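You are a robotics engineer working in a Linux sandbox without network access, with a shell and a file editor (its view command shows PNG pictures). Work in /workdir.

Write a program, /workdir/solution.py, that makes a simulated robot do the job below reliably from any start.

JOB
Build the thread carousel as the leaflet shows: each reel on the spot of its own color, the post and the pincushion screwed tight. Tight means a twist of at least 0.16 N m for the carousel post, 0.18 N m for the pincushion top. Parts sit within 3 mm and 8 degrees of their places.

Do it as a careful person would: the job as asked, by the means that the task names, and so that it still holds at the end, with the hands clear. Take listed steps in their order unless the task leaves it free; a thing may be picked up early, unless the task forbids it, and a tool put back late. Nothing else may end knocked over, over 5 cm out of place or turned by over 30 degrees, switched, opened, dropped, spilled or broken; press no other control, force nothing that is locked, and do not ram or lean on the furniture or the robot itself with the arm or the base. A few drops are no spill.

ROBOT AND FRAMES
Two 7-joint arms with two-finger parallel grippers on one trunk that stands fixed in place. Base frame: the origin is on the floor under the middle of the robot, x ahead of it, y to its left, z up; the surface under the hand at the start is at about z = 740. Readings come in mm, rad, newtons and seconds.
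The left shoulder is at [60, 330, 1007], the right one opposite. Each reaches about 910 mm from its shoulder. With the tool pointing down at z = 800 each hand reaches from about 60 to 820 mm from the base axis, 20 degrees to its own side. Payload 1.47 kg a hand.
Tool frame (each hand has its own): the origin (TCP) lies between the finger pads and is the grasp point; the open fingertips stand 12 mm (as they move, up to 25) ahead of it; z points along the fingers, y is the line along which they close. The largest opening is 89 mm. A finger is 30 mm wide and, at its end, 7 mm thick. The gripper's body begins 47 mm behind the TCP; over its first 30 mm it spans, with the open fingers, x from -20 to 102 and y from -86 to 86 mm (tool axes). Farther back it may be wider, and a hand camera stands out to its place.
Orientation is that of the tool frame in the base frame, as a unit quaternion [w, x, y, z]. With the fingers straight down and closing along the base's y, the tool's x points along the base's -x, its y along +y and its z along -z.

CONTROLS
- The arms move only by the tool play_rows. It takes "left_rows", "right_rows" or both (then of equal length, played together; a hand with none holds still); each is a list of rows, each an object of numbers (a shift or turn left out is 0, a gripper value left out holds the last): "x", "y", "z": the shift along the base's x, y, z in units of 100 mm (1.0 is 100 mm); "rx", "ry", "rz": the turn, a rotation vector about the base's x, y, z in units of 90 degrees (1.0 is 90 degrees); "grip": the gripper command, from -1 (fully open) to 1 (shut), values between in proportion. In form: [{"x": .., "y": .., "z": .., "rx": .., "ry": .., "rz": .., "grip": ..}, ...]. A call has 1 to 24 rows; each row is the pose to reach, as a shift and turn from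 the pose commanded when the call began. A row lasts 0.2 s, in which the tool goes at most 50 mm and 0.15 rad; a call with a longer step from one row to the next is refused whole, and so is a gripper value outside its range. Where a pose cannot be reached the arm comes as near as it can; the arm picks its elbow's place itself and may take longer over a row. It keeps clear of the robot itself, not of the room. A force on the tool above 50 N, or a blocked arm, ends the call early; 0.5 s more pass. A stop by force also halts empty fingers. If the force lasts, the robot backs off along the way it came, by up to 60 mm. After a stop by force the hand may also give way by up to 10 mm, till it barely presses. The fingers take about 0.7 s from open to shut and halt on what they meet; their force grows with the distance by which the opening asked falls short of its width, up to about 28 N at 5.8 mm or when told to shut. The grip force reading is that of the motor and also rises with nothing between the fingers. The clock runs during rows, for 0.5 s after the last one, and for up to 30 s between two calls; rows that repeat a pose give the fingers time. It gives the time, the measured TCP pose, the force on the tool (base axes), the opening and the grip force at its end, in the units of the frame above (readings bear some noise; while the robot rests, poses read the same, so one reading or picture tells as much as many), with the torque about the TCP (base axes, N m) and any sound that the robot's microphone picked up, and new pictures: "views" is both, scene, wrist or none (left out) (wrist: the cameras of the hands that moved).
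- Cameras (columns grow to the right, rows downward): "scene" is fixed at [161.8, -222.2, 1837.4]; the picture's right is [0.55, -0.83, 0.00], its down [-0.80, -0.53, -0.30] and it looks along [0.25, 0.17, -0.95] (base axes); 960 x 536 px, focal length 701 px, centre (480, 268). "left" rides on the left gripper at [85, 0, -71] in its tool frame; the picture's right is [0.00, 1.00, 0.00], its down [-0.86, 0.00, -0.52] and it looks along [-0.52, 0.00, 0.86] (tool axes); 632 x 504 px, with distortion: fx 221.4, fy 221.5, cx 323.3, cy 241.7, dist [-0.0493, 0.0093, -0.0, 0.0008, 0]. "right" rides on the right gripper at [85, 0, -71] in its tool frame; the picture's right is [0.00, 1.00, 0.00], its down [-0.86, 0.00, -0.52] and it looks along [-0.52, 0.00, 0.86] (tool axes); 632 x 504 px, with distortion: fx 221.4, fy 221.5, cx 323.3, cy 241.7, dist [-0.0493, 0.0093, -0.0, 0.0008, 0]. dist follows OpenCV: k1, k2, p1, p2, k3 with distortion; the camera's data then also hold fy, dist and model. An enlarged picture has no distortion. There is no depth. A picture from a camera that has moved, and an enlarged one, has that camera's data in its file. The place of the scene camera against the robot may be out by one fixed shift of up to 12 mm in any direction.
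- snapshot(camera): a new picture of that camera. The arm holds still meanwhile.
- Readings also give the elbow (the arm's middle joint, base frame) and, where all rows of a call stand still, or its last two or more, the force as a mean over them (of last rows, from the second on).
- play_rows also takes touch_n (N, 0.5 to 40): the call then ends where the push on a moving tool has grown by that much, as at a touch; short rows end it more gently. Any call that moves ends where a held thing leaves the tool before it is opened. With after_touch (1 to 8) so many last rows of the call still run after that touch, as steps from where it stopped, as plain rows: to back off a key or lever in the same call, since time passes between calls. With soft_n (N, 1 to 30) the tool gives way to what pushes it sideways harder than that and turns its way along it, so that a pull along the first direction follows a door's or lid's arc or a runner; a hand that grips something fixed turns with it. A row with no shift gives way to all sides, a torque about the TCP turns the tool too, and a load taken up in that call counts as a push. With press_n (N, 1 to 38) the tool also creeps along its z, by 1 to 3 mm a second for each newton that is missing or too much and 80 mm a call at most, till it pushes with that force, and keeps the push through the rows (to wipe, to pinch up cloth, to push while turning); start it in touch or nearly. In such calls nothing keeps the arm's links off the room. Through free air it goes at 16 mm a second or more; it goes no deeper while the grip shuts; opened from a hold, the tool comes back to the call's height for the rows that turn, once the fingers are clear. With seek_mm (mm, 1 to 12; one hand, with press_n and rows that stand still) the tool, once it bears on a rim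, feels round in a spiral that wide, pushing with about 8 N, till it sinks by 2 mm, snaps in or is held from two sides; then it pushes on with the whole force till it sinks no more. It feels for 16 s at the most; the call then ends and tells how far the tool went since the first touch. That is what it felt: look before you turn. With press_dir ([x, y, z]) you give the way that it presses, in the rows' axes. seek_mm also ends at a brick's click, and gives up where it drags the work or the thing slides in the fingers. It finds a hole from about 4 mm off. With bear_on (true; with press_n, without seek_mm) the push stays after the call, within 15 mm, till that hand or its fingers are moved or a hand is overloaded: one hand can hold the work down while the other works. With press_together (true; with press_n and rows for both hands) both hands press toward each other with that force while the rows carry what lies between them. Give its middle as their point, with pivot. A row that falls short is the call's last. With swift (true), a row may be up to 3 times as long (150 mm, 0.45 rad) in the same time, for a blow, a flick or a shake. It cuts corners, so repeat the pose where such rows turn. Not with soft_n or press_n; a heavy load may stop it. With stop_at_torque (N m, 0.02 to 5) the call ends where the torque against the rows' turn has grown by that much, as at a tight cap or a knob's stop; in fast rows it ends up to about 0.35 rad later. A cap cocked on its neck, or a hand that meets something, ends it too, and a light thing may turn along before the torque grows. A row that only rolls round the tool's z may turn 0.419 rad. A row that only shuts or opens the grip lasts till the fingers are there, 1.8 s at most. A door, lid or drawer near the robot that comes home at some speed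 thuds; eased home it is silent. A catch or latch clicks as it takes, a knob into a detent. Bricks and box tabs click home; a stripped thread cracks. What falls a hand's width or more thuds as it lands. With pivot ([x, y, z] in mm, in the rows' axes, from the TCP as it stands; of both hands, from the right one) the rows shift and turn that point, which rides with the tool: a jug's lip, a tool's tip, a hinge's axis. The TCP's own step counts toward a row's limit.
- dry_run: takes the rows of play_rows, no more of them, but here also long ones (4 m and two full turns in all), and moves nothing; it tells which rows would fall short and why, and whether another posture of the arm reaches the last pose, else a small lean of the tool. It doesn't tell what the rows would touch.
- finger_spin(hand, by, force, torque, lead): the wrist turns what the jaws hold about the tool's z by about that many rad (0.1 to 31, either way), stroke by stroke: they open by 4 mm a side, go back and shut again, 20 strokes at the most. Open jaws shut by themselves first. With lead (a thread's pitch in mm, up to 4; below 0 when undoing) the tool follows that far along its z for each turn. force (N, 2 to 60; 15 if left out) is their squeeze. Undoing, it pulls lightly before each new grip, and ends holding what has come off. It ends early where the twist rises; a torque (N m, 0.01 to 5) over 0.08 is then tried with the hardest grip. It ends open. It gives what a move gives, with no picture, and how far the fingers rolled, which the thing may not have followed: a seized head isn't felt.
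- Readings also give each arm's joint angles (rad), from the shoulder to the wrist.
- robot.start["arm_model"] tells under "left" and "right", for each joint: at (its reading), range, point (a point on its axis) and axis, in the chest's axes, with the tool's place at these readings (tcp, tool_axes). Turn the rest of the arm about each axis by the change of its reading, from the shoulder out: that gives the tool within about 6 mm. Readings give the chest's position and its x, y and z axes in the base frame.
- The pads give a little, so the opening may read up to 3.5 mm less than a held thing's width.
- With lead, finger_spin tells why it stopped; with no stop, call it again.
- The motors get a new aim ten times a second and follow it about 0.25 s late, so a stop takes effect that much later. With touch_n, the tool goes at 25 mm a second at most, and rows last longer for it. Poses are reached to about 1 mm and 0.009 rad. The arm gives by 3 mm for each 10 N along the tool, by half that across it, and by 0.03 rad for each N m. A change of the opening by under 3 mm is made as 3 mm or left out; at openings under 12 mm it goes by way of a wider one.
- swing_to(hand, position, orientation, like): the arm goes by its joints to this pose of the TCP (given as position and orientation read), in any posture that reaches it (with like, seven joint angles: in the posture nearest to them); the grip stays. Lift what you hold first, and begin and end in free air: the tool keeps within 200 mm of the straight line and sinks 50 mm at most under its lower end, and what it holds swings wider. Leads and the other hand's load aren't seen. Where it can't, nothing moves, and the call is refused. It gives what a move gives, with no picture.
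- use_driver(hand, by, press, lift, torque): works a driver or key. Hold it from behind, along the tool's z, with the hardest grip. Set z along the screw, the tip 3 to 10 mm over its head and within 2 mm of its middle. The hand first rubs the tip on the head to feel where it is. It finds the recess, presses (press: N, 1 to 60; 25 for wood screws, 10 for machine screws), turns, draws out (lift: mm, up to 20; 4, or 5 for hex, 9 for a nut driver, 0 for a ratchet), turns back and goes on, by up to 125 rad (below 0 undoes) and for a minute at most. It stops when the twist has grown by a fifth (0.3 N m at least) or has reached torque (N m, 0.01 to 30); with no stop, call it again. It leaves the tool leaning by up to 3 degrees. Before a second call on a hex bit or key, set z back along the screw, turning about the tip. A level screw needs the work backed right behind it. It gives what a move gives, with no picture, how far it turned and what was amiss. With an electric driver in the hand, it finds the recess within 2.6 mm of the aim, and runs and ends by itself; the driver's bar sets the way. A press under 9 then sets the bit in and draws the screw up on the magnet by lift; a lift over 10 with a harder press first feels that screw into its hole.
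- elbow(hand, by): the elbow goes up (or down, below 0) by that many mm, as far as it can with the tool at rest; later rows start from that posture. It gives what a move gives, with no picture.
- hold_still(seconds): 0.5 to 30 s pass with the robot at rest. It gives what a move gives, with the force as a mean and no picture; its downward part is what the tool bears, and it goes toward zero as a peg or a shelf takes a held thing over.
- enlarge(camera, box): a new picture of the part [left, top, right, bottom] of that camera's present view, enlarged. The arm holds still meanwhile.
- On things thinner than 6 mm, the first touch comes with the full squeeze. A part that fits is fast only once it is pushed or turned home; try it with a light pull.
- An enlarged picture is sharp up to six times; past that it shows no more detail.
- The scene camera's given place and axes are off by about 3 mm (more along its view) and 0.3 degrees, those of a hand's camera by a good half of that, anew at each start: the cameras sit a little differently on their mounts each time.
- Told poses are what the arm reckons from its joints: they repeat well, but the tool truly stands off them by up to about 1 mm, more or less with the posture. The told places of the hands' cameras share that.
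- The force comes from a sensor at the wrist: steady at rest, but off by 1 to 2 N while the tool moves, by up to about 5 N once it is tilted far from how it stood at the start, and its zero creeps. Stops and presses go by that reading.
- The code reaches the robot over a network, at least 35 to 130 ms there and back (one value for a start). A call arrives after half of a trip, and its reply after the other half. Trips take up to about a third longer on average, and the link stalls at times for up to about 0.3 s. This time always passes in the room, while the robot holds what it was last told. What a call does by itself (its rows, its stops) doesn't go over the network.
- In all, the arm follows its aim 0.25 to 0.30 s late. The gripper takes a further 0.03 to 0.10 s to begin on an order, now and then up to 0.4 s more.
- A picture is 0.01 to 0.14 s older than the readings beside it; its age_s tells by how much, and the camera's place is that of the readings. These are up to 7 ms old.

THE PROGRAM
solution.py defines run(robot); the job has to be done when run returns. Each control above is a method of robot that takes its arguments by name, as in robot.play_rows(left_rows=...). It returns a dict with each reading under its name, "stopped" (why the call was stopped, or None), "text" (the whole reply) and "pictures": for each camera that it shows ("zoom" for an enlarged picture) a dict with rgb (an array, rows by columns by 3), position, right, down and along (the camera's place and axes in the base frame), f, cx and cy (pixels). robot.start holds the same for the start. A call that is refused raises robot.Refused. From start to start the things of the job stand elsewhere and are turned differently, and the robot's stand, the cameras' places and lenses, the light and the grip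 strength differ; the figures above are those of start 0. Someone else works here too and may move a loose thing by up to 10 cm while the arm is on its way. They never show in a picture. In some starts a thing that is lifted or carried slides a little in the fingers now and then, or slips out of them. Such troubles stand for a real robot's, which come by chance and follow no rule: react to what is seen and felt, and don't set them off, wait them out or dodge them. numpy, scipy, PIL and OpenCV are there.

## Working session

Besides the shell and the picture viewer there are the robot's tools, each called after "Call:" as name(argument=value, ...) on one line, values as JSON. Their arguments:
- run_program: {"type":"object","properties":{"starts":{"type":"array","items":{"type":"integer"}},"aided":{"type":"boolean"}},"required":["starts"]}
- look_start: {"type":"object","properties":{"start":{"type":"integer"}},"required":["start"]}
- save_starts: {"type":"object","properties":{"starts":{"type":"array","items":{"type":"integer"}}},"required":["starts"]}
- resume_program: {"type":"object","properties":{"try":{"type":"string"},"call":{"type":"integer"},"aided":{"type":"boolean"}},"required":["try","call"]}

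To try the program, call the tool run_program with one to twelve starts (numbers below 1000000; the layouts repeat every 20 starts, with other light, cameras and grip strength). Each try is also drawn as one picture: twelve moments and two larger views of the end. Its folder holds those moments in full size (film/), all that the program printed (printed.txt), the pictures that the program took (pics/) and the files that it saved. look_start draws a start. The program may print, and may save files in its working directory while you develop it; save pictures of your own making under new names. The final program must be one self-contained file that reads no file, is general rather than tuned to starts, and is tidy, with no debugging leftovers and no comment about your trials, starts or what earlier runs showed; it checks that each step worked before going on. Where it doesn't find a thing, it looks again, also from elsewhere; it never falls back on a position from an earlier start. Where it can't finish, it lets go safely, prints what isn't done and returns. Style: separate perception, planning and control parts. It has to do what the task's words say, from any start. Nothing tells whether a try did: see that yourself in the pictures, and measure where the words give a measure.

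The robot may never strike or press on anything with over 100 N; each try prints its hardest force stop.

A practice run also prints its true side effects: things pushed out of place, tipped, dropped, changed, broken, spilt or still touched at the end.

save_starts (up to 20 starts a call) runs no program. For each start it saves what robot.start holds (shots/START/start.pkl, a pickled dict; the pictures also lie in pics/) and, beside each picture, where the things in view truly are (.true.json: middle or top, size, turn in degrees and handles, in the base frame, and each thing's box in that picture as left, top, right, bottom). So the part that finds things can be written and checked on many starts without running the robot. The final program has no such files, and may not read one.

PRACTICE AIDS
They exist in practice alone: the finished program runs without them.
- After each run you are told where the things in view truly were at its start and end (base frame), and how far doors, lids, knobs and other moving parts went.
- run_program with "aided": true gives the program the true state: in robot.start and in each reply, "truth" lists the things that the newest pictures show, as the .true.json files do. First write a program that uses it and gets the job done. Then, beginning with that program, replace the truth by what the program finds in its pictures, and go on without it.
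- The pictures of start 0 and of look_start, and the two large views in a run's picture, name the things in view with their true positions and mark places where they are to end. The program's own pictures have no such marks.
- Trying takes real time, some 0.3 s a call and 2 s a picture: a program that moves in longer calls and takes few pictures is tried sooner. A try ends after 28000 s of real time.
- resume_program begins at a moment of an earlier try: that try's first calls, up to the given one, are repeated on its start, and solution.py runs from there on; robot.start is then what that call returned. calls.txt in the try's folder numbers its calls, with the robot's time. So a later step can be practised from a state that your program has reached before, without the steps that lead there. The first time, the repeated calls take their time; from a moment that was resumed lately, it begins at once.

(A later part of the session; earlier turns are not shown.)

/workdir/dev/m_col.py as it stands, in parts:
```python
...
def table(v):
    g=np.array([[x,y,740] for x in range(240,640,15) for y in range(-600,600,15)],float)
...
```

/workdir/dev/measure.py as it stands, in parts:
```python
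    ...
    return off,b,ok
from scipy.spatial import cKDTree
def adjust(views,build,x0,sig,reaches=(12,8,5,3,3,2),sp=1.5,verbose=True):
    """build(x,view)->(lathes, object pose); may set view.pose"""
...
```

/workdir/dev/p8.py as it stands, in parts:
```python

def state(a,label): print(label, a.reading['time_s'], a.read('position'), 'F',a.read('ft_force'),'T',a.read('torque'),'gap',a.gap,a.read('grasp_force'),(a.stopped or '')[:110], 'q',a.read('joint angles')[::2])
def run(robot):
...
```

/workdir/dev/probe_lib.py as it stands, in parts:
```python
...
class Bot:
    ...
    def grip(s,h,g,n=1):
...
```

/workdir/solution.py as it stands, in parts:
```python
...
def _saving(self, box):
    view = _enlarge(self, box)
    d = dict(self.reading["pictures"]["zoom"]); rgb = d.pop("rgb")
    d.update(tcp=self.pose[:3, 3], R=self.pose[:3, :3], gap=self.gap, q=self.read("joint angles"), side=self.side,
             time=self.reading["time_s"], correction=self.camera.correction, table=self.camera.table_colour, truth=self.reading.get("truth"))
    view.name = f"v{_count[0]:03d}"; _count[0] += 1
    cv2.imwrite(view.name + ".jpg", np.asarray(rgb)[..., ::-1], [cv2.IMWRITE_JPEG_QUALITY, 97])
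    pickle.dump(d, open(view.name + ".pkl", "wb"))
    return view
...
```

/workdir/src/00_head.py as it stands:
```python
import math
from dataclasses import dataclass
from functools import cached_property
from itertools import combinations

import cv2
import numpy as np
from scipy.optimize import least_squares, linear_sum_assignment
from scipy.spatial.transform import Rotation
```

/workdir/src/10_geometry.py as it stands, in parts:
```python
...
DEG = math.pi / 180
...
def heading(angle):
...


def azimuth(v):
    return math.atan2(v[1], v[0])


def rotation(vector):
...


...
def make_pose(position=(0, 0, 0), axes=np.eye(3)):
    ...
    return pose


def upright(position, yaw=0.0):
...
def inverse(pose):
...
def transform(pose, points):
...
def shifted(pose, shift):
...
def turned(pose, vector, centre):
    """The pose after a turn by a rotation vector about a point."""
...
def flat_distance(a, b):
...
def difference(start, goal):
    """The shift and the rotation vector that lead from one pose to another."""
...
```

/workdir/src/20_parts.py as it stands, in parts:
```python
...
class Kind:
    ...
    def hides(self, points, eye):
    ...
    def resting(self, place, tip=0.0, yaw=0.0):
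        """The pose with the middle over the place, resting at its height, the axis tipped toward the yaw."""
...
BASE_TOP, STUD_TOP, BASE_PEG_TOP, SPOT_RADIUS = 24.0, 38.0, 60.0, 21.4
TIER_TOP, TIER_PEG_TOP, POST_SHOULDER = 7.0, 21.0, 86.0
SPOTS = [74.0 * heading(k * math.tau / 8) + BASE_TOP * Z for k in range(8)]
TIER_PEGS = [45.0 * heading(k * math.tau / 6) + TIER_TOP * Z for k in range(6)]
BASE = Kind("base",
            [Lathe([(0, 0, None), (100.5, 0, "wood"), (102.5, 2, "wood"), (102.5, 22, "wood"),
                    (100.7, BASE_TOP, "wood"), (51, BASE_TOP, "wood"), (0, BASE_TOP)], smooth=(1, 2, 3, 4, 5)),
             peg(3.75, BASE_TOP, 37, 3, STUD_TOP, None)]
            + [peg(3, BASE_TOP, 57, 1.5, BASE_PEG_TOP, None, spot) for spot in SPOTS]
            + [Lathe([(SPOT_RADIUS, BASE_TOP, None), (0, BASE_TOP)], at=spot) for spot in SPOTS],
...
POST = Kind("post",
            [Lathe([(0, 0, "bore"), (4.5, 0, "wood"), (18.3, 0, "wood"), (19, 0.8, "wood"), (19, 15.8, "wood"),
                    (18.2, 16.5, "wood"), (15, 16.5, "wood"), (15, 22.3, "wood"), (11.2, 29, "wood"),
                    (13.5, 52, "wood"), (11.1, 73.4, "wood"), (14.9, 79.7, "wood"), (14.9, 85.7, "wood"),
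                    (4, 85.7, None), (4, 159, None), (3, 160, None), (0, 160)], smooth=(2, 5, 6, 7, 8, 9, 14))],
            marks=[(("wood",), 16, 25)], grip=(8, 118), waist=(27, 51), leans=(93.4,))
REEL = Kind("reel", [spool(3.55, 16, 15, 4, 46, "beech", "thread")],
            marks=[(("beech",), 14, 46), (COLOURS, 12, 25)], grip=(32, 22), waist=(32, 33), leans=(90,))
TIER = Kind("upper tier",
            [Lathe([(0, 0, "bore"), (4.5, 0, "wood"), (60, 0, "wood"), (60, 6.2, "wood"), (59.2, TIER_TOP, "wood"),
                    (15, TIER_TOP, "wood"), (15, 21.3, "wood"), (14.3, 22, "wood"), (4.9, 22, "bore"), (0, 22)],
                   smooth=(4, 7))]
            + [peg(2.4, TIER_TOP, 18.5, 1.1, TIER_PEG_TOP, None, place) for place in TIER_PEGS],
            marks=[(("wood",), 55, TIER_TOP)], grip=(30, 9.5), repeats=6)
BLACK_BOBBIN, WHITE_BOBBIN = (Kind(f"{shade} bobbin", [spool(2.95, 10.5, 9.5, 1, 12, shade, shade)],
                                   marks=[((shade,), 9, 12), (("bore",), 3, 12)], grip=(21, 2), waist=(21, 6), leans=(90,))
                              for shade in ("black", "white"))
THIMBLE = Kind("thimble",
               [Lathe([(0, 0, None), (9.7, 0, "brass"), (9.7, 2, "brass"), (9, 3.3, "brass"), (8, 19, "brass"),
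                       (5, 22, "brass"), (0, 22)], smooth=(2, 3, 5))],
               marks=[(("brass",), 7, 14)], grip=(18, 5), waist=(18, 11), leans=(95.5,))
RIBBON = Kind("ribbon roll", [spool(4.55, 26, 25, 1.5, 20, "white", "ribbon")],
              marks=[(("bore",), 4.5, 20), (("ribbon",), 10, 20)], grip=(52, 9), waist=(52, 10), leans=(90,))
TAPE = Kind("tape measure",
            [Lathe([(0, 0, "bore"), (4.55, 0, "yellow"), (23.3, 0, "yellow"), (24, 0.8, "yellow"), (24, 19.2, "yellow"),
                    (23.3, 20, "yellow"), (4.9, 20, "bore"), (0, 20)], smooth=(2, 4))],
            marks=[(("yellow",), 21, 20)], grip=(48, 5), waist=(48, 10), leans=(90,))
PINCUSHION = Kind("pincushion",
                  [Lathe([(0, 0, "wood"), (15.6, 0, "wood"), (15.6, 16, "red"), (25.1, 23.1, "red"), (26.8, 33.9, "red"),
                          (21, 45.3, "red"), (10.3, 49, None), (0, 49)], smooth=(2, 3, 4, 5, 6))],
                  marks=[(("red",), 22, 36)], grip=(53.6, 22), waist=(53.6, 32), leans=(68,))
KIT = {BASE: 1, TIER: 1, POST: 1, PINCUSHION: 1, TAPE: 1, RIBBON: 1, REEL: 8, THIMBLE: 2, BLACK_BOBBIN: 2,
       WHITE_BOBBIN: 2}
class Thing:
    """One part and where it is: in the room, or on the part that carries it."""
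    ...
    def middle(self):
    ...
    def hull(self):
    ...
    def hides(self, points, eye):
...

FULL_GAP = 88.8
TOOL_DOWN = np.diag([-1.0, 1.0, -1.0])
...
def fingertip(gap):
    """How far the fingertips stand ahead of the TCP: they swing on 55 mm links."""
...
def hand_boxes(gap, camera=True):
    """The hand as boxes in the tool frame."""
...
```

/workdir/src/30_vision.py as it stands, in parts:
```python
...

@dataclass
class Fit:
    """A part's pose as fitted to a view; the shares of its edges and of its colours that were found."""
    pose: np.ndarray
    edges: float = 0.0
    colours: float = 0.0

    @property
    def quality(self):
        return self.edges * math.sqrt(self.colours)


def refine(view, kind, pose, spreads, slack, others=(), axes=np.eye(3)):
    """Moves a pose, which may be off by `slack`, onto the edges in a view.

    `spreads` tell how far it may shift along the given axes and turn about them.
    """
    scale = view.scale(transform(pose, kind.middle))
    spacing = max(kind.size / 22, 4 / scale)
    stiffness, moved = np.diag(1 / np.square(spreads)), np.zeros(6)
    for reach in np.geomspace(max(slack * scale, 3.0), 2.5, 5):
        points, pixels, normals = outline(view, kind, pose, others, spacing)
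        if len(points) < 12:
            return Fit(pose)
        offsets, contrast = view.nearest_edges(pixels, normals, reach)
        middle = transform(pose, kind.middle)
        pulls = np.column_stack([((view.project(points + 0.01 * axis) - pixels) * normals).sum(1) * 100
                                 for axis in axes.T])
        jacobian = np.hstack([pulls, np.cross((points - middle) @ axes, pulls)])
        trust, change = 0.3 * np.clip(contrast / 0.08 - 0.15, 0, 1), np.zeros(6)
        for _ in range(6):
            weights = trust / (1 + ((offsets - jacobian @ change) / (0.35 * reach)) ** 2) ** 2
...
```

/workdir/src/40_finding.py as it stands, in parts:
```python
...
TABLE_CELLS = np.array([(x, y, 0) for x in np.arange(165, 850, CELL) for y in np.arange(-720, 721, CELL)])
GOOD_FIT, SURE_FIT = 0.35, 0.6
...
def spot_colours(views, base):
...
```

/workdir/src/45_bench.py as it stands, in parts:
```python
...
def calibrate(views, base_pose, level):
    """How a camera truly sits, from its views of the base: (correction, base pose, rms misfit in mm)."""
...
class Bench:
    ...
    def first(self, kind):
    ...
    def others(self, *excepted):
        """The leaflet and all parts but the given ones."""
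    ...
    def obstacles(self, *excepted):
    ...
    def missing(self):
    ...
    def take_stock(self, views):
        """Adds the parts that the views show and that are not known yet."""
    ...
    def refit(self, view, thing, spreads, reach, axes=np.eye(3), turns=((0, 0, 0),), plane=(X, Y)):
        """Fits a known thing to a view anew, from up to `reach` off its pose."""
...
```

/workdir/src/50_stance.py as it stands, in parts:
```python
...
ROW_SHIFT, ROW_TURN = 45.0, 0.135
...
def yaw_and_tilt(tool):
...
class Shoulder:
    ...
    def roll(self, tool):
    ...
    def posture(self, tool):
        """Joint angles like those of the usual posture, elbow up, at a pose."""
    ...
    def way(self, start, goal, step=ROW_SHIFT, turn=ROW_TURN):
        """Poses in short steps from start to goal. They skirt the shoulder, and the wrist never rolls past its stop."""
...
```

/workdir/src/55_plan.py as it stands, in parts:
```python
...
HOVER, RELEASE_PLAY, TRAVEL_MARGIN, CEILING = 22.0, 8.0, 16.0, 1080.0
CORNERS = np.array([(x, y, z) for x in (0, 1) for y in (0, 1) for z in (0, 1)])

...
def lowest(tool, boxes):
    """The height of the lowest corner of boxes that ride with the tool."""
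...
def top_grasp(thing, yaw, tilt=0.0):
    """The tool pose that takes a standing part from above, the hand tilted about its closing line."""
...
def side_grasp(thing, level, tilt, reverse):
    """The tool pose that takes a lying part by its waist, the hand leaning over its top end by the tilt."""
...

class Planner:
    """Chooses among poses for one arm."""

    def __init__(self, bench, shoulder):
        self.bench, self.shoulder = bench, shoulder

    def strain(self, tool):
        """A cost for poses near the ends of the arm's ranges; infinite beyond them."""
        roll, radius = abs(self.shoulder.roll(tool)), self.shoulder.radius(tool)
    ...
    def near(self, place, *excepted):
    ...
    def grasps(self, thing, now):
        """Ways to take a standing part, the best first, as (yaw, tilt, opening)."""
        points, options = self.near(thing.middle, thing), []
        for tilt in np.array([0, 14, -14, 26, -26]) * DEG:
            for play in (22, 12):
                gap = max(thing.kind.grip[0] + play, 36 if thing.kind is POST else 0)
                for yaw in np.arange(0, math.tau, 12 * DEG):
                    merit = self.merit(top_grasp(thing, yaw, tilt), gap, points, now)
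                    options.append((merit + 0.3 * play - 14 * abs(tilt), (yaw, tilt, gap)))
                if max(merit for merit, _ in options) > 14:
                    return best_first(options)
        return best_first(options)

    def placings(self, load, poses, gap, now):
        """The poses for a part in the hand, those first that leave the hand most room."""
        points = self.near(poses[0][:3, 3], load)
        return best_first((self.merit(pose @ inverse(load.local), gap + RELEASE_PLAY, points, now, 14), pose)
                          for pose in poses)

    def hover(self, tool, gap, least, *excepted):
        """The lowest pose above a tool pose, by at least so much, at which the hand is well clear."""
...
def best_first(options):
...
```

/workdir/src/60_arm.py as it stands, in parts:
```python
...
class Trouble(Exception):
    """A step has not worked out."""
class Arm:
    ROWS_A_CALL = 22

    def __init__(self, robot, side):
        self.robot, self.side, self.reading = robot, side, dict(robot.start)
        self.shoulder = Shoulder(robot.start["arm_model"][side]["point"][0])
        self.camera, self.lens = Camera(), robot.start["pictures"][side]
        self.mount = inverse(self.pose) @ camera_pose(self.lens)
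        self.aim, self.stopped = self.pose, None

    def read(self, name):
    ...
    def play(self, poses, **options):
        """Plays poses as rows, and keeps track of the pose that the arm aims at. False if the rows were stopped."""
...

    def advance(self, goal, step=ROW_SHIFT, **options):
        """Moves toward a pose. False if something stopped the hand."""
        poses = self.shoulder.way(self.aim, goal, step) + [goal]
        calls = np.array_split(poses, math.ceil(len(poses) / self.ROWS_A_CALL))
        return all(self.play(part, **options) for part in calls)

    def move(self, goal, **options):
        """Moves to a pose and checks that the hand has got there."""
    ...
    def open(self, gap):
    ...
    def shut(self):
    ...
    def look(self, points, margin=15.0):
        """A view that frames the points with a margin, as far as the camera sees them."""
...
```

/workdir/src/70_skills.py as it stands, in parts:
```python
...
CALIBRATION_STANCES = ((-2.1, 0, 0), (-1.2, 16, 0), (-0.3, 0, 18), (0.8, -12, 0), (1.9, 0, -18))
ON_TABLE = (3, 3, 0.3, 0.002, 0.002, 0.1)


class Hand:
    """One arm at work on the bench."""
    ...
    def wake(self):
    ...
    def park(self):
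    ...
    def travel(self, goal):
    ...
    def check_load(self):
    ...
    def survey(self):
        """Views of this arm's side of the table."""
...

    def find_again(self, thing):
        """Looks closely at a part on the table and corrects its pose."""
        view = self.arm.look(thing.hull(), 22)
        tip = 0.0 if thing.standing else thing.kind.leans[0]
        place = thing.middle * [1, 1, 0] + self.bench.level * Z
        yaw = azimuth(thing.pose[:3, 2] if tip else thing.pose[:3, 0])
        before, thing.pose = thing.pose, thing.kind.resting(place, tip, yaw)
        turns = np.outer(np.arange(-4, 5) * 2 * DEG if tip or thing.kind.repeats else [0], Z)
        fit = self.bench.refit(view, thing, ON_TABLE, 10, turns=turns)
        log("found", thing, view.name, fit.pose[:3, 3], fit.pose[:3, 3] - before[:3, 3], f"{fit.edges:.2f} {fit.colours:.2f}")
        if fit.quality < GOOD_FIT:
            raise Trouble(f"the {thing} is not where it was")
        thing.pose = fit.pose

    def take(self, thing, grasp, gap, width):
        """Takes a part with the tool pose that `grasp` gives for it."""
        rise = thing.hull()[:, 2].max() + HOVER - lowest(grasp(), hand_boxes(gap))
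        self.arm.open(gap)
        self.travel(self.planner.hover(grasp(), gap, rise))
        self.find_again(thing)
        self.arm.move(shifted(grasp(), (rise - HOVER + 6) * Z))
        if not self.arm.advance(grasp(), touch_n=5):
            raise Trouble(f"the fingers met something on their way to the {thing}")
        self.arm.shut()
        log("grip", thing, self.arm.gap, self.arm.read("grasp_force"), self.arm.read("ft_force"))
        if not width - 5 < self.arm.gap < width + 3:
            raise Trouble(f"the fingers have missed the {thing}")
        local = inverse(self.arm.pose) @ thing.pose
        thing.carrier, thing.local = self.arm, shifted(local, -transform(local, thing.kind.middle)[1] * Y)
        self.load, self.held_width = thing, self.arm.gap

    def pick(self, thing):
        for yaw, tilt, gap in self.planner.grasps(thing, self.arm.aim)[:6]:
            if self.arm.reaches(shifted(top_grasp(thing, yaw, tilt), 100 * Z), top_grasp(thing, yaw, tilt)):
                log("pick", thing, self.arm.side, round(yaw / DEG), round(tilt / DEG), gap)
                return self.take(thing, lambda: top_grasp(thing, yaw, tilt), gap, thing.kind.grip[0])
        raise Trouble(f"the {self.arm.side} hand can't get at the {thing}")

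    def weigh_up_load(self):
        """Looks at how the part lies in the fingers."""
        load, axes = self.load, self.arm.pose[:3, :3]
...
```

View /workdir/tmp/m.png

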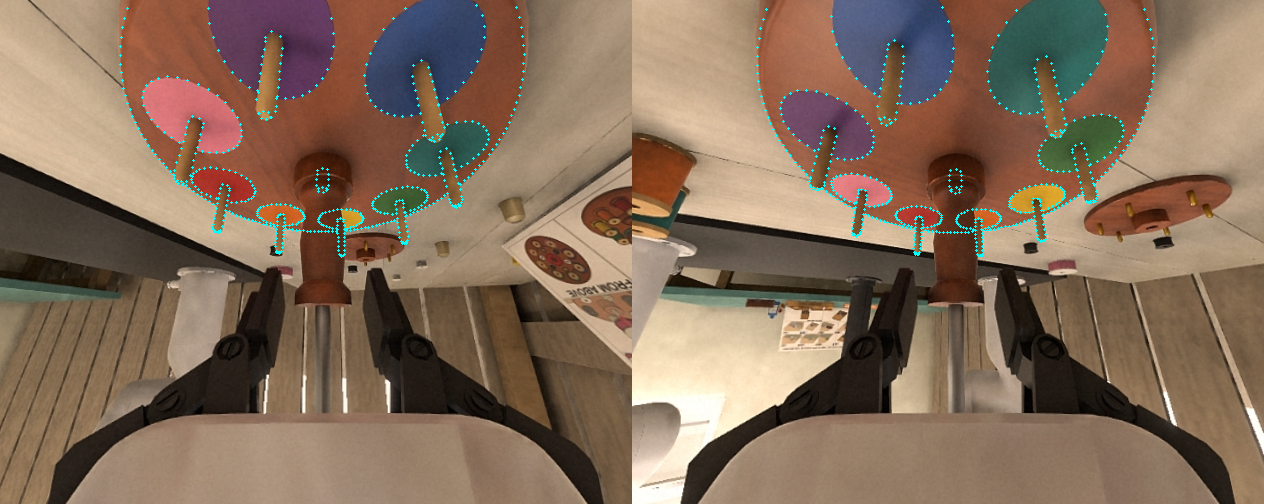

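```bash
cd /workdir
python - <<'EOF'
s=open('src/20_parts.py').read()
s=s.replace('''FULL_GAP = 88.8''','''@dataclass
class Step:
    """A step of the leaflet: the part, where it sits on its carrier, and how far the peg or rod reaches above that."""
    kind: Kind
    carrier: Kind
    place: np.ndarray
    depth: float
    colour: str = None
    twist: float = 0.0
    part: Thing = None

    def __str__(self):
        return f"{self.colour} {self.kind.name}" if self.colour else self.kind.name


def leaflet_steps(spot_colours):
    """The steps in the leaflet's order. The tier's pegs are counted anticlockwise from the teal spot's side."""
    teal = rotation(azimuth(SPOTS[spot_colours.index("teal")]) * Z)
    on_tier = ((BLACK_BOBBIN, 2), (BLACK_BOBBIN, 5), (WHITE_BOBBIN, 1), (WHITE_BOBBIN, 4), (THIMBLE, 0), (THIMBLE, 3))
    stack = POST_SHOULDER + np.cumsum([0, TIER.height, RIBBON.height, TAPE.height])
    tier, ribbon, tape, top = (Step(kind, POST, upright(height * Z), POST.height - height)
                               for kind, height in zip((TIER, RIBBON, TAPE, PINCUSHION), stack))
    top.twist = 0.18
    return ([Step(POST, BASE, make_pose(BASE_TOP * Z, teal), STUD_TOP - BASE_TOP, twist=0.16)]
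            + [Step(REEL, BASE, upright(SPOTS[spot_colours.index(colour)]), BASE_PEG_TOP - BASE_TOP, colour)
               for colour in ("blue", "teal", "green", "yellow", "orange", "red", "pink", "purple")]
            + [tier] + [Step(kind, TIER, upright(TIER_PEGS[peg]), TIER_PEG_TOP - TIER_TOP) for kind, peg in on_tier]
            + [ribbon, tape, top])


FULL_GAP = 88.8''')
open('src/20_parts.py','w').write(s)

s=open('src/45_bench.py').read()
s+='''
    def settle(self, view, thing, reach):
        """Fits a thing that rests on the table or on its carrier anew. False if it isn't there."""
        before = thing.local
        tip = 0.0 if thing.standing else thing.kind.leans[0]
        yaw = azimuth(thing.pose[:3, 2] if tip else thing.pose[:3, 0])
        if not thing.carrier:
            thing.pose = thing.kind.resting(thing.middle * [1, 1, 0] + self.level * Z, tip, yaw)
        turns = np.linspace(-1, 1, 5) * 0.7 * reach / thing.kind.size if tip or thing.kind.repeats else [0.0]
        fit = self.refit(view, thing, (3, 3, 0.05 if thing.carrier else 0.3, 0.001, 0.001, 0.1), reach,
                         turns=np.outer(turns, Z))
        log("  settle", thing, view.name, fit.pose[:3, 3], difference(thing.pose, fit.pose)[0], round(difference(thing.pose, fit.pose)[1][2] / DEG, 1), f"{fit.edges:.2f} {fit.colours:.2f}")
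        if fit.quality < GOOD_FIT:
            thing.local = before
            return False
        thing.pose = fit.pose
        if thing.carrier:
            yaw = azimuth(thing.local[:3, 0] if thing.kind.repeats else before[:3, 0])
            thing.local = upright([*thing.local[:2, 3], before[2, 3]], yaw)
        return True

    def free_places(self, thing, near, side):
        """Places on one side of the table with room for a thing, the nearest first."""
        points = self.obstacles(thing)[::3]
        points = points[points[:, 2] < self.level + 150, :2]
        cells = TABLE_CELLS[(np.abs(TABLE_CELLS[:, :2] - (450, side * 260)) < (155, 250)).all(1)]
        room = cKDTree(points).query(cells[:, :2])[0]
        merit = np.minimum(room - thing.kind.radius, 45) - 0.08 * np.linalg.norm(cells[:, :2] - near[:2], axis=1)
        places = []
        for cell in best_first(zip(np.where(room > thing.kind.radius + 15, merit, -math.inf), cells)):
            if all(flat_distance(cell, place) > 55 for place in places):
                places.append(cell + self.level * Z)
        return places
'''
open('src/45_bench.py','w').write(s)
s=open('src/00_head.py').read()
s=s.replace('from scipy.spatial.transform','from scipy.spatial import cKDTree\nfrom scipy.spatial.transform')
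open('src/00_head.py','w').write(s)

s=open('src/55_plan.py').read()
s=s.replace('''class Planner:''','''def collar_grasp(post, yaw):
    """The tool pose that holds the mounted post by its collar, leaning so that the rod passes the palm."""
    axes = rotation(yaw * Z) @ rotation(-38 * DEG * Y) @ TOOL_DOWN
    return make_pose(transform(post.pose, (POST_SHOULDER - 4) * Z) - (fingertip(COLLAR_WIDTH) - 10) * axes[:, 2], axes)


class Planner:''')
s=s.replace('''CORNERS =''','''COLLAR_WIDTH = 30.0
YAWS = np.arange(0, math.tau, 12 * DEG)
CORNERS =''')
s=s.replace('for yaw in np.arange(0, math.tau, 12 * DEG):','for yaw in YAWS:')
s=s.replace('''    def placings(self, load, poses, gap, now):
        """The poses for a part in the hand, those first that leave the hand most room."""
        points = self.near(poses[0][:3, 3], load)
        return best_first((self.merit(pose @ inverse(load.local), gap + RELEASE_PLAY, points, now, 14), pose)
                          for pose in poses)
''','''    def side_grasps(self, thing, now, stances):
        """Ways to take a lying part, the best first, as (tilt, reverse, opening)."""
        points = self.near(thing.middle, thing)
        return best_first((self.merit(side_grasp(thing, self.bench.level, tilt * DEG, reverse), gap, points, now)
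                           + 0.3 * gap - 0.7 * rank, (tilt * DEG, reverse, gap))
                          for rank, (tilt, reverse) in enumerate(stances) for gap in thing.kind.waist[0] + np.array([24, 12]))

    def placings(self, thing, held, poses, gap, now):
        """The poses for a part that lies in the hand as `held`, those first that leave the hand most room."""
        points = self.near(poses[0][:3, 3], thing)
        return best_first((self.merit(pose @ inverse(held), gap + RELEASE_PLAY, points, now, 14), pose) for pose in poses)

    def sighting(self, tool, load, mount, target):
        """The pose beside a tool pose from which the camera sees a point past the part in the hand."""
        for back in np.arange(0, 100, 10):
            pose = shifted(tool, back * heading(yaw_and_tilt(tool)[0]))
            eye, beyond = (pose @ mount)[:3, 3], target + 6 * heading(yaw_and_tilt(tool)[0])
            if not Thing(load.kind, pose @ load.local).hides(beyond[None], eye)[0]:
                break
        return pose
''')
open('src/55_plan.py','w').write(s)

s=open('src/70_skills.py').read()
a=s.index('    def find_again'); 
s=s[:a]+'''    def find_again(self, thing):
        if not self.bench.settle(self.arm.look(thing.hull(), 22), thing, 10):
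            raise Trouble(f"the {thing} is not where it was")

    def take(self, thing, grasp, gap, width):
        """Takes a part with the tool pose that `grasp` gives for it."""
        rise = thing.hull()[:, 2].max() + HOVER - lowest(grasp(), hand_boxes(gap))
        self.arm.open(gap)
        self.travel(self.planner.hover(grasp(), gap, rise))
        self.find_again(thing)
        self.arm.move(shifted(grasp(), (rise - HOVER + 6) * Z))
        if not self.arm.advance(grasp(), touch_n=5):
            raise Trouble(f"the fingers met something on their way to the {thing}")
        self.arm.shut()
        log("  grip", self.arm.gap, self.arm.read("grasp_force"), self.arm.read("ft_force"), self.arm.read("joint angles"), round(self.arm.shoulder.roll(self.arm.pose), 2))
        if not width - 5 < self.arm.gap < width + 3:
            raise Trouble(f"the fingers have missed the {thing}")
        local = inverse(self.arm.pose) @ thing.pose
        thing.carrier, thing.local = self.arm, shifted(local, -transform(local, thing.kind.middle)[1] * Y)
        self.load, self.held_width = thing, self.arm.gap

    def reaches(self, *tools):
        """Whether the arm can come down to each of these poses in turn."""
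        return self.arm.reaches(*(shifted(tool, rise * Z) for tool in tools for rise in (90, 0, 90)))

    def pick(self, thing):
        """Takes a standing part from above. False if this hand can't get at it."""
        for yaw, tilt, gap in self.planner.grasps(thing, self.arm.aim)[:18:3]:
            if self.reaches(top_grasp(thing, yaw, tilt)):
                log(" pick", thing, self.arm.side, round(yaw / DEG), round(tilt / DEG), gap)
                self.take(thing, lambda: top_grasp(thing, yaw, tilt), gap, thing.kind.grip[0])
                return True
        return False

    def free_placing(self, thing, grasp, tip):
        """A pose on a free part of the table, upright or tipped, to which the arm can bring a part from a grasp."""
        held = inverse(grasp) @ thing.pose
        for place in self.bench.free_places(thing, thing.middle, self.sign)[:8]:
            poses = [thing.kind.resting(place, tip, yaw) for yaw in YAWS]
            for pose in self.planner.placings(thing, held, poses, self.arm.gap if self.load else thing.kind.waist[0], grasp)[:6:2]:
                if self.reaches(grasp, pose @ inverse(held)):
                    return pose
        return None

    def stand_up(self, thing):
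        """Takes a lying part with the hand leaning, and stands it on the table. False if this hand can't."""
        for tilt, reverse, gap in self.planner.side_grasps(thing, self.arm.aim, ((45, 0), (52, 0), (30, 1), (22, 1))):
            grasp = partial(side_grasp, thing, self.bench.level, tilt, reverse)
            goal = self.free_placing(thing, grasp(), 0.0) if self.reaches(grasp()) else None
            if goal is not None:
                log(" stand up", thing, self.arm.side, round(tilt / DEG), reverse, gap, goal[:3, 3])
                self.take(thing, grasp, gap, thing.kind.waist[0])
                self.set_down(goal)
                return True
        return False

    def over(self, pose, rise=0.0):
        """The tool pose that holds the load so much above a pose."""
        return shifted(pose @ inverse(self.load.local), rise * Z)

    def weigh_up_load(self):
        """Looks at how the part lies in the fingers."""
        load, axes = self.load, self.arm.pose[:3, :3]
        view = self.arm.look(load.hull(), 12)
        fit = self.bench.refit(view, load, (3, 1.0, 3, 0.02, 0.15, 0.05), 6, axes,
                               np.outer(np.arange(-3, 4) * 4 * DEG, axes[:, 1]), (axes[:, 0], axes[:, 2]))
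        firm = refine(view, load.kind, load.pose, (2, 1.0, 0.15, 0.004, 0.004, 0.05), 1.5, self.bench.others(load), axes)
        for name, f in (("loose", fit), ("firm", firm)):
            shift, vector = difference(load.pose, f.pose)
            log("  held", name, view.name, shift @ axes, vector @ axes / DEG, f"{f.edges:.2f} {f.colours:.2f}")
        load.pose = (firm if firm.edges > fit.edges - 0.08 else fit).pose

    def let_go(self, pose, carrier=None):
        """Opens the fingers on the load, which is then at that pose, and lifts the hand off it."""
        load, self.load = self.load, None
        self.arm.open(self.arm.gap + RELEASE_PLAY + 2)
        load.carrier = carrier
        load.pose = pose
        rise = load.hull()[:, 2].max() + HOVER - lowest(self.arm.aim, hand_boxes(self.arm.gap))
        self.arm.move(shifted(self.arm.aim, max(rise, HOVER) * Z))

    def set_down(self, pose):
        self.travel(self.over(pose, 25))
        self.weigh_up_load()
        self.arm.move(self.over(pose, 6))
        self.arm.advance(self.over(pose, -3), step=2, touch_n=3)
        log("  down", self.load.pose[:3, 3], self.arm.stopped)
        self.let_go(pose)

    def sight(self, carrier):
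        """Looks at where the carousel and the carrier on it stand now."""
        base = self.bench.first(BASE)
        if not self.bench.settle(self.arm.look(base.hull(), 5), base, 4):
            raise Trouble("the base is not where it was")
        if carrier is not base and not self.bench.settle(self.arm.look(carrier.hull(), 8), carrier, 3):
            raise Trouble(f"the {carrier} is not where it should be")

    def insert(self, step):
        """Lowers the part in the hand onto its peg or rod. Returns how far above its seat it has stopped."""
        load, carrier = self.load, self.bench.first(step.carrier)
        turns = np.arange(load.kind.repeats) * math.tau / load.kind.repeats if load.kind.repeats else YAWS
        poses = [carrier.pose @ step.place @ upright((0, 0, 0), turn) for turn in turns]
        pose = next((pose for pose in self.planner.placings(load, load.local, poses, self.arm.gap, self.arm.aim)[:8]
                     if self.reaches(self.over(pose, step.depth - 14))), None)
        if pose is None:
            raise Trouble(f"the {self.arm.side} hand can't get the {load} to its place")
        turn = inverse(carrier.pose @ step.place) @ pose
        peg_top = pose[:3, 3] + step.depth * Z
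        self.travel(self.planner.sighting(self.over(pose, step.depth + 20), load, self.arm.mount, peg_top))
        self.weigh_up_load()
        self.sight(carrier)
        pose = carrier.pose @ step.place @ turn
        self.arm.move(self.over(pose, step.depth + 12))
        self.arm.move(self.over(pose, step.depth + 4))
        log("  above", load.pose[:3, 3] - pose[:3, 3], self.arm.read("joint angles"), round(self.arm.shoulder.roll(self.arm.pose), 2))
        if self.arm.advance(self.over(pose, step.depth - 5), step=2, touch_n=4):
            self.arm.advance(self.over(pose, -0.3), touch_n=4)
        log("  in", load.pose[:3, 3] - pose[:3, 3], self.arm.read("ft_force"), self.arm.gap, (self.arm.stopped or "")[:70])
        self.check_load()
        return load.pose[2, 3] - pose[2, 3]

    def mount(self, step):
        carrier = self.bench.first(step.carrier)
        short = self.insert(step)
        if short > (7 if step.twist else 2.5):
            raise Trouble(f"the {self.load} has stuck {short:.0f} mm above its seat")
        step.part = self.load
        if step.twist:
            self.arm.open(self.arm.gap + RELEASE_PLAY)
            self.load, step.part.carrier, step.part.local = None, carrier, shifted(step.place, short * Z)
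        else:
            self.let_go(carrier.pose @ step.place, carrier)
            if not self.bench.settle(self.arm.look(step.part.hull(), 10), step.part, 3):
                raise Trouble(f"the {step.part} is not on its seat")

    def twist(self, axis):
        """The torque, in N m, with which the hand turns something clockwise about an upright axis."""
        lever = (self.arm.pose[:3, 3] - axis) / 1000
        return self.arm.read("torque")[2] + np.cross(lever, self.arm.read("ft_force"))[2]

    def rolled(self, thing, roll):
        """The grasp from above on a standing part with that roll of the wrist, counted clockwise."""
        return top_grasp(thing, azimuth(thing.middle - self.arm.shoulder.position) + math.pi - roll)

    def run_down(self, step, strokes):
        """Turns a part down its thread, stroke by stroke. True if it has met its seat; the fingers then stay shut."""
        part = step.part
        for _ in range(strokes):
            self.arm.move(self.rolled(part, -STROKE / 2), turn=FAST_ROLL)
            self.arm.shut()
            part.local = shifted(part.local, -min(PITCH * STROKE / math.tau, (part.local - step.place)[2, 3]) * Z)
            free = self.arm.advance(self.rolled(part, STROKE / 2), turn=FAST_ROLL if part.kind is POST else 0.2,
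                                    stop_at_torque=0.12)
            log("  stroke", self.arm.read("position"), self.arm.gap, self.arm.read("ft_force"), self.arm.read("torque"), self.arm.read("joint angles")[6], (self.arm.stopped or "")[:120])
            if not free:
                return True
            self.arm.open(self.arm.gap + RELEASE_PLAY)
        return False

    def tighten(self, step, most):
        """Turns the part in the fingers on, by so much at most, till it holds against the twist asked and a margin."""
        axis, start, twists = step.part.middle, self.arm.aim, [0.0]
        for angle in np.arange(0.05, most, 0.05):
            self.arm.play([turned(start, -angle * Z, axis)] * 2)
            twists.append(self.twist(axis))
            if min(twists[-2:]) > step.twist + TWIST_MARGIN:
                break
        log("  twists", np.array(twists), [k for k in self.arm.reading if "sound" in k])
        return max(map(min, twists, twists[1:]))

    def screw_post(self, step):
        post = step.part
        self.run_down(step, 6)
        gap = COLLAR_WIDTH + 16
        self.arm.open(gap)
        self.arm.move(shifted(self.arm.aim, 70 * Z))
        post.local = step.place
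        points = self.planner.near(post.middle, post)
        yaws = best_first((min(self.planner.merit(collar_grasp(post, yaw - turn), gap, points, self.arm.aim) for turn in (0, 1))
                           - 2 * abs(self.arm.shoulder.roll(collar_grasp(post, yaw - 0.5))), yaw) for yaw in YAWS)
        yaw = next(yaw for yaw in yaws if self.reaches(collar_grasp(post, yaw), collar_grasp(post, yaw - 1)))
        self.travel(shifted(collar_grasp(post, yaw), 115 * Z))
        self.arm.move(collar_grasp(post, yaw))
        self.bench.settle(self.arm.look(post.hull(), 8), post, 3)
        self.arm.shut()
        reached = self.tighten(step, 1.0)
        self.arm.open(gap)
        self.arm.move(shifted(self.arm.aim, 115 * Z))

    def screw_top(self, step):
        if self.run_down(step, 12):
            self.tighten(step, 0.8)
        self.arm.open(self.arm.gap + 14)
        self.arm.move(shifted(self.arm.aim, 60 * Z))
        self.bench.settle(self.arm.look(step.part.hull(), 8), step.part, 3)


def log(*words):
    print(*words)
'''
s=s.replace('ON_TABLE = (3, 3, 0.3, 0.002, 0.002, 0.1)\n','PITCH, STROKE, FAST_ROLL, TWIST_MARGIN = 1.25, 4.6, 0.39, 0.08\n')
open('src/70_skills.py','w').write(s)
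s=open('src/00_head.py').read()
s=s.replace('import cached_property','import cached_property, partial')
open('src/00_head.py','w').write(s)
s=open('src/60_arm.py').read()
s=s.replace('''    def advance(self, goal, step=ROW_SHIFT, **options):
        """Moves toward a pose. False if something stopped the hand."""
        poses = self.shoulder.way(self.aim, goal, step) + [goal]
        calls = np.array_split(poses, math.ceil(len(poses) / self.ROWS_A_CALL))
''','''    def advance(self, goal, step=ROW_SHIFT, turn=ROW_TURN, **options):
        """Moves toward a pose. False if something stopped the hand."""
        if np.linalg.norm(np.cross(self.aim[:3, 2], goal[:3, 2])) > 0.02 or flat_distance(self.aim[:3, 3], goal[:3, 3]) > 3:
            turn = min(turn, ROW_TURN)
        poses = self.shoulder.way(self.aim, goal, step, turn) + [goal]
        calls = np.array_split(poses, math.ceil(len(poses) / self.ROWS_A_CALL))
''')
s=s.replace('ROWS_A_CALL = 22','ROWS_A_CALL = 24')
open('src/60_arm.py','w').write(s)
EOF
cat > src/80_job.py <<'EOF'


# =============================================================================
# The job
# =============================================================================

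class Job:
    def __init__(self, robot):
        self.bench = Bench()
        self.hands = [Hand(robot, side, self.bench) for side in ("left", "right")]
        self.steps = []

    def engage(self, hand):
        """Gets the other arm out of the way, and this one into its usual posture."""
        for other in self.hands:
            if other is not hand:
                other.park()
        if abs(hand.arm.read("joint angles")[2]) > 1.3:
            log(" posture", hand.arm.read("joint angles"))
            hand.park()
            hand.wake()
        return hand

    def prepare(self):
        for hand in self.hands:
            hand.wake()
        self.bench.take_stock([view for hand in self.hands for view in self.engage(hand).survey()])
        log("stock", self.bench.missing(), self.bench.leaflet.pose[:3, 3], self.bench.leaflet.box[0, 1, 0])
        log([(str(t), t.middle[:2].round().tolist(), round(float(t.quality), 2)) for t in self.bench.things])
        for hand in self.hands[::-1]:
            self.engage(hand).calibrate()
        self.steps = leaflet_steps(self.bench.spot_colours)

    def do(self, step):
        part = next(thing for thing in self.bench.things
                    if thing.kind is step.kind and thing.colour == step.colour and not thing.carrier)
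        hands = sorted(self.hands, key=lambda hand: -hand.sign * part.middle[1])
        if not part.standing and not any(self.engage(hand).stand_up(part) for hand in hands):
            raise Trouble(f"neither hand can stand the {part} up")
        hand = next((hand for hand in hands if self.engage(hand).pick(part)), None)
        if not hand:
            raise Trouble(f"neither hand can get at the {part}")
        hand.mount(step)
        if step.kind is POST:
            hand.screw_post(step)
        elif step.twist:
            hand.screw_top(step)

    def build(self):
        for step in self.steps:
            if not step.part:
                checkpoint(self, step)
                self.do(step)
        for hand in self.hands:
            hand.park()


def checkpoint(job, step):
    pass


def run(robot):
    job = Job(robot)
    job.prepare()
    job.build()
EOF
cat > dev/hooks.py <<'EOF'


# ---- dev hooks ----
import base64, io, pickle, time, traceback
np.set_printoptions(precision=2, suppress=True, linewidth=200)
_count = [0]; _robot = [None]; _job = [None]
_enlarge = Arm.enlarge
def _saving(self, box):
    view = _enlarge(self, box)
    d = dict(self.reading["pictures"]["zoom"]); rgb = d.pop("rgb")
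    d.update(tcp=self.pose[:3, 3], R=self.pose[:3, :3], gap=self.gap, q=self.read("joint angles"), side=self.side,
             time=self.reading["time_s"], correction=self.camera.correction, table=self.camera.table_colour)
    if _job[0]: d["things"] = [(t.kind.name, t.colour, t.pose, type(t.carrier).__name__) for t in _job[0].bench.things]
    view.name = f"v{_count[0]:03d}"; _count[0] += 1
    cv2.imwrite(view.name + ".jpg", np.asarray(rgb)[..., ::-1], [cv2.IMWRITE_JPEG_QUALITY, 96])
    pickle.dump(d, open(view.name + ".pkl", "wb"))
    return view
Arm.enlarge = _saving
_call = Arm.call
def _calling(self, control, **arguments):
    reply = _call(self, control, **arguments)
    extra = {k: v for k, v in reply.items() if not k.startswith(("left", "right", "chest")) and k not in ("text", "pictures", "truth", "stopped", "time_s")}
    if extra: print("   !", reply["time_s"], extra)
    if reply["stopped"] and "as much as was asked" not in reply["stopped"]: print("   ! stop", reply["time_s"], reply["stopped"][:200])
    return reply
Arm.call = _calling
_init = Job.__init__
def _initing(self, robot): _init(self, robot); _job[0] = self
Job.__init__ = _initing
_CLASSES = {c.__name__: c for c in (Job, Hand, Arm, Planner, Bench, Thing, Step, Leaflet, Shoulder, Camera)}
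class _P(pickle.Pickler):
    def persistent_id(self, o):
        if isinstance(o, Kind): return ("kind", o.name)
        if o is _robot[0]: return ("robot", "")
        if isinstance(o, type) and o.__name__ in _CLASSES: return ("class", o.__name__)
        if isinstance(o, np.ndarray) and o.dtype == np.uint8 and o.ndim == 3: return ("rgb", o.shape)
class _U(pickle.Unpickler):
    def persistent_load(self, p):
        return {"kind": lambda: next(k for k in KIT if k.name == p[1]), "robot": lambda: _robot[0], "class": lambda: _CLASSES[p[1]], "rgb": lambda: np.zeros(p[1], np.uint8)}[p[0]]()
def checkpoint(job, step):
    now = max(h.arm.reading["time_s"] for h in job.hands)
    print(f"STEP {job.steps.index(step) if False else [s is step for s in job.steps].index(True)} {step} t={now}")
    with open(f"state_{now:.1f}.pkl", "wb") as f: _P(f).dump(job)
_run = run
def run(robot):
    _robot[0] = robot
    try:
        if "RESUME" in globals():
            job = _job[0] = _U(io.BytesIO(base64.b64decode(RESUME))).load(); job.build()
        else:
            _run(robot)
    except Exception:
        print(traceback.format_exc()[-900:])
    print(" " * 3000)
EOF
cat > dev/resume.sh <<'EOF'
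#!/bin/bash
# resume.sh RUN TIME : builds a solution that goes on from that checkpoint; prints the call number
cd /workdir
echo "RESUME = '$(base64 -w0 runs/$1/state_$2.pkl)'" > tmp/resume.py
dev/build.sh tmp/resume.py
grep " $2 s" runs/$1/calls.txt
EOF
chmod +x dev/resume.sh; dev/build.sh
```

```text
1601 solution.py
```

Call:
run_program(starts=[0,1], aided=true)

```text
start 0: the program ran to its end; ended at 7 s after 4 calls; force stops 0; side effects: none; picture: runs/013_start0/film.png
truly, at the start (base frame, mm): quilting thread reel middle [309.0, 149.0, 763.0], turned 75.0 degrees; quilting thread reel middle [318.0, 232.0, 763.0], turned -160.0 degrees; quilting thread reel middle [597.0, -3.0, 763.0], turned -96.0 degrees; quilting thread reel middle [490.0, 245.0, 763.0], turned -105.0 degrees; quilting thread reel middle [595.0, 115.0, 763.0], turned 108.0 degrees; quilting thread reel middle [419.0, 112.0, 763.0], turned 150.0 degrees; quilting thread reel middle [255.0, 326.0, 763.0], turned 91.0 degrees; quilting thread reel middle [392.0, 205.0, 763.0], turned -23.0 degrees; upper tier middle [458.0, -273.0, 751.0], turned -88.0 degrees; brass thimble middle [321.0, 86.0, 751.0], turned -130.0 degrees; wound bobbin middle [275.0, -348.0, 746.0], turned 22.0 degrees; wound bobbin middle [360.0, -287.0, 746.0], turned -101.0 degrees; brass thimble middle [511.0, 134.0, 751.0], turned 144.0 degrees; wound bobbin middle [279.0, -245.0, 746.0], turned 97.0 degrees; wound bobbin middle [586.0, -244.0, 746.0], turned -73.0 degrees; ribbon roll middle [414.0, -524.0, 750.0], turned 158.0 degrees
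truly, at the end (base frame, mm): quilting thread reel middle [309.0, 149.0, 763.0], turned 75.0 degrees; quilting thread reel middle [318.0, 232.0, 763.0], turned -160.0 degrees; quilting thread reel middle [597.0, -3.0, 763.0], turned -96.0 degrees; quilting thread reel middle [490.0, 245.0, 763.0], turned -105.0 degrees; quilting thread reel middle [595.0, 115.0, 763.0], turned 108.0 degrees; quilting thread reel middle [419.0, 112.0, 763.0], turned 150.0 degrees; quilting thread reel middle [255.0, 326.0, 763.0], turned 91.0 degrees; quilting thread reel middle [392.0, 205.0, 763.0], turned -23.0 degrees; upper tier middle [458.0, -273.0, 751.0], turned -88.0 degrees; brass thimble middle [321.0, 86.0, 751.0], turned -130.0 degrees; wound bobbin middle [275.0, -348.0, 746.0], turned 22.0 degrees; wound bobbin middle [360.0, -287.0, 746.0], turned -101.0 degrees; brass thimble middle [511.0, 134.0, 751.0], turned 144.0 degrees; wound bobbin middle [279.0, -245.0, 746.0], turned 97.0 degrees; wound bobbin middle [586.0, -244.0, 746.0], turned -73.0 degrees; ribbon roll middle [414.0, -524.0, 750.0], turned 158.0 degrees

start 1: the program ran to its end; ended at 7 s after 4 calls; force stops 0; side effects: none; picture: runs/013_start1/film.png
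truly, at the start (base frame, mm): quilting thread reel middle [476.0, 185.0, 763.0], turned -138.0 degrees; quilting thread reel middle [323.0, 186.0, 763.0], turned -102.0 degrees; quilting thread reel middle [252.0, 298.0, 763.0], turned 42.0 degrees; quilting thread reel middle [384.0, 218.0, 763.0], turned 149.0 degrees; quilting thread reel middle [262.0, 213.0, 763.0], turned 123.0 degrees; quilting thread reel middle [341.0, 304.0, 763.0], turned 173.0 degrees; quilting thread reel middle [454.0, 325.0, 763.0], turned 139.0 degrees; quilting thread reel middle [582.0, 92.0, 763.0], turned 118.0 degrees; upper tier middle [440.0, -227.0, 751.0], turned 116.0 degrees; brass thimble middle [556.0, -237.0, 751.0], turned 132.0 degrees; wound bobbin middle [503.0, -465.0, 746.0], turned -143.0 degrees; wound bobbin middle [299.0, -197.0, 746.0], turned 107.0 degrees; brass thimble middle [594.0, -121.0, 751.0], turned 27.0 degrees; wound bobbin middle [543.0, -343.0, 746.0], turned 166.0 degrees; wound bobbin middle [406.0, -351.0, 746.0], turned 153.0 degrees; ribbon roll middle [251.0, -330.0, 750.0], turned -111.0 degrees
truly, at the end (base frame, mm): quilting thread reel middle [476.0, 185.0, 763.0], turned -138.0 degrees; quilting thread reel middle [323.0, 186.0, 763.0], turned -102.0 degrees; quilting thread reel middle [252.0, 298.0, 763.0], turned 42.0 degrees; quilting thread reel middle [384.0, 218.0, 763.0], turned 149.0 degrees; quilting thread reel middle [262.0, 213.0, 763.0], turned 123.0 degrees; quilting thread reel middle [341.0, 304.0, 763.0], turned 173.0 degrees; quilting thread reel middle [454.0, 325.0, 763.0], turned 139.0 degrees; quilting thread reel middle [582.0, 92.0, 763.0], turned 118.0 degrees; upper tier middle [440.0, -227.0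, 751.0], turned 116.0 degrees; brass thimble middle [556.0, -237.0, 751.0], turned 132.0 degrees; wound bobbin middle [503.0, -465.0, 746.0], turned -143.0 degrees; wound bobbin middle [299.0, -197.0, 746.0], turned 107.0 degrees; brass thimble middle [594.0, -121.0, 751.0], turned 27.0 degrees; wound bobbin middle [543.0, -343.0, 746.0], turned 166.0 degrees; wound bobbin middle [406.0, -351.0, 746.0], turned 153.0 degrees; ribbon roll middle [251.0, -330.0, 750.0], turned -111.0 degrees
```

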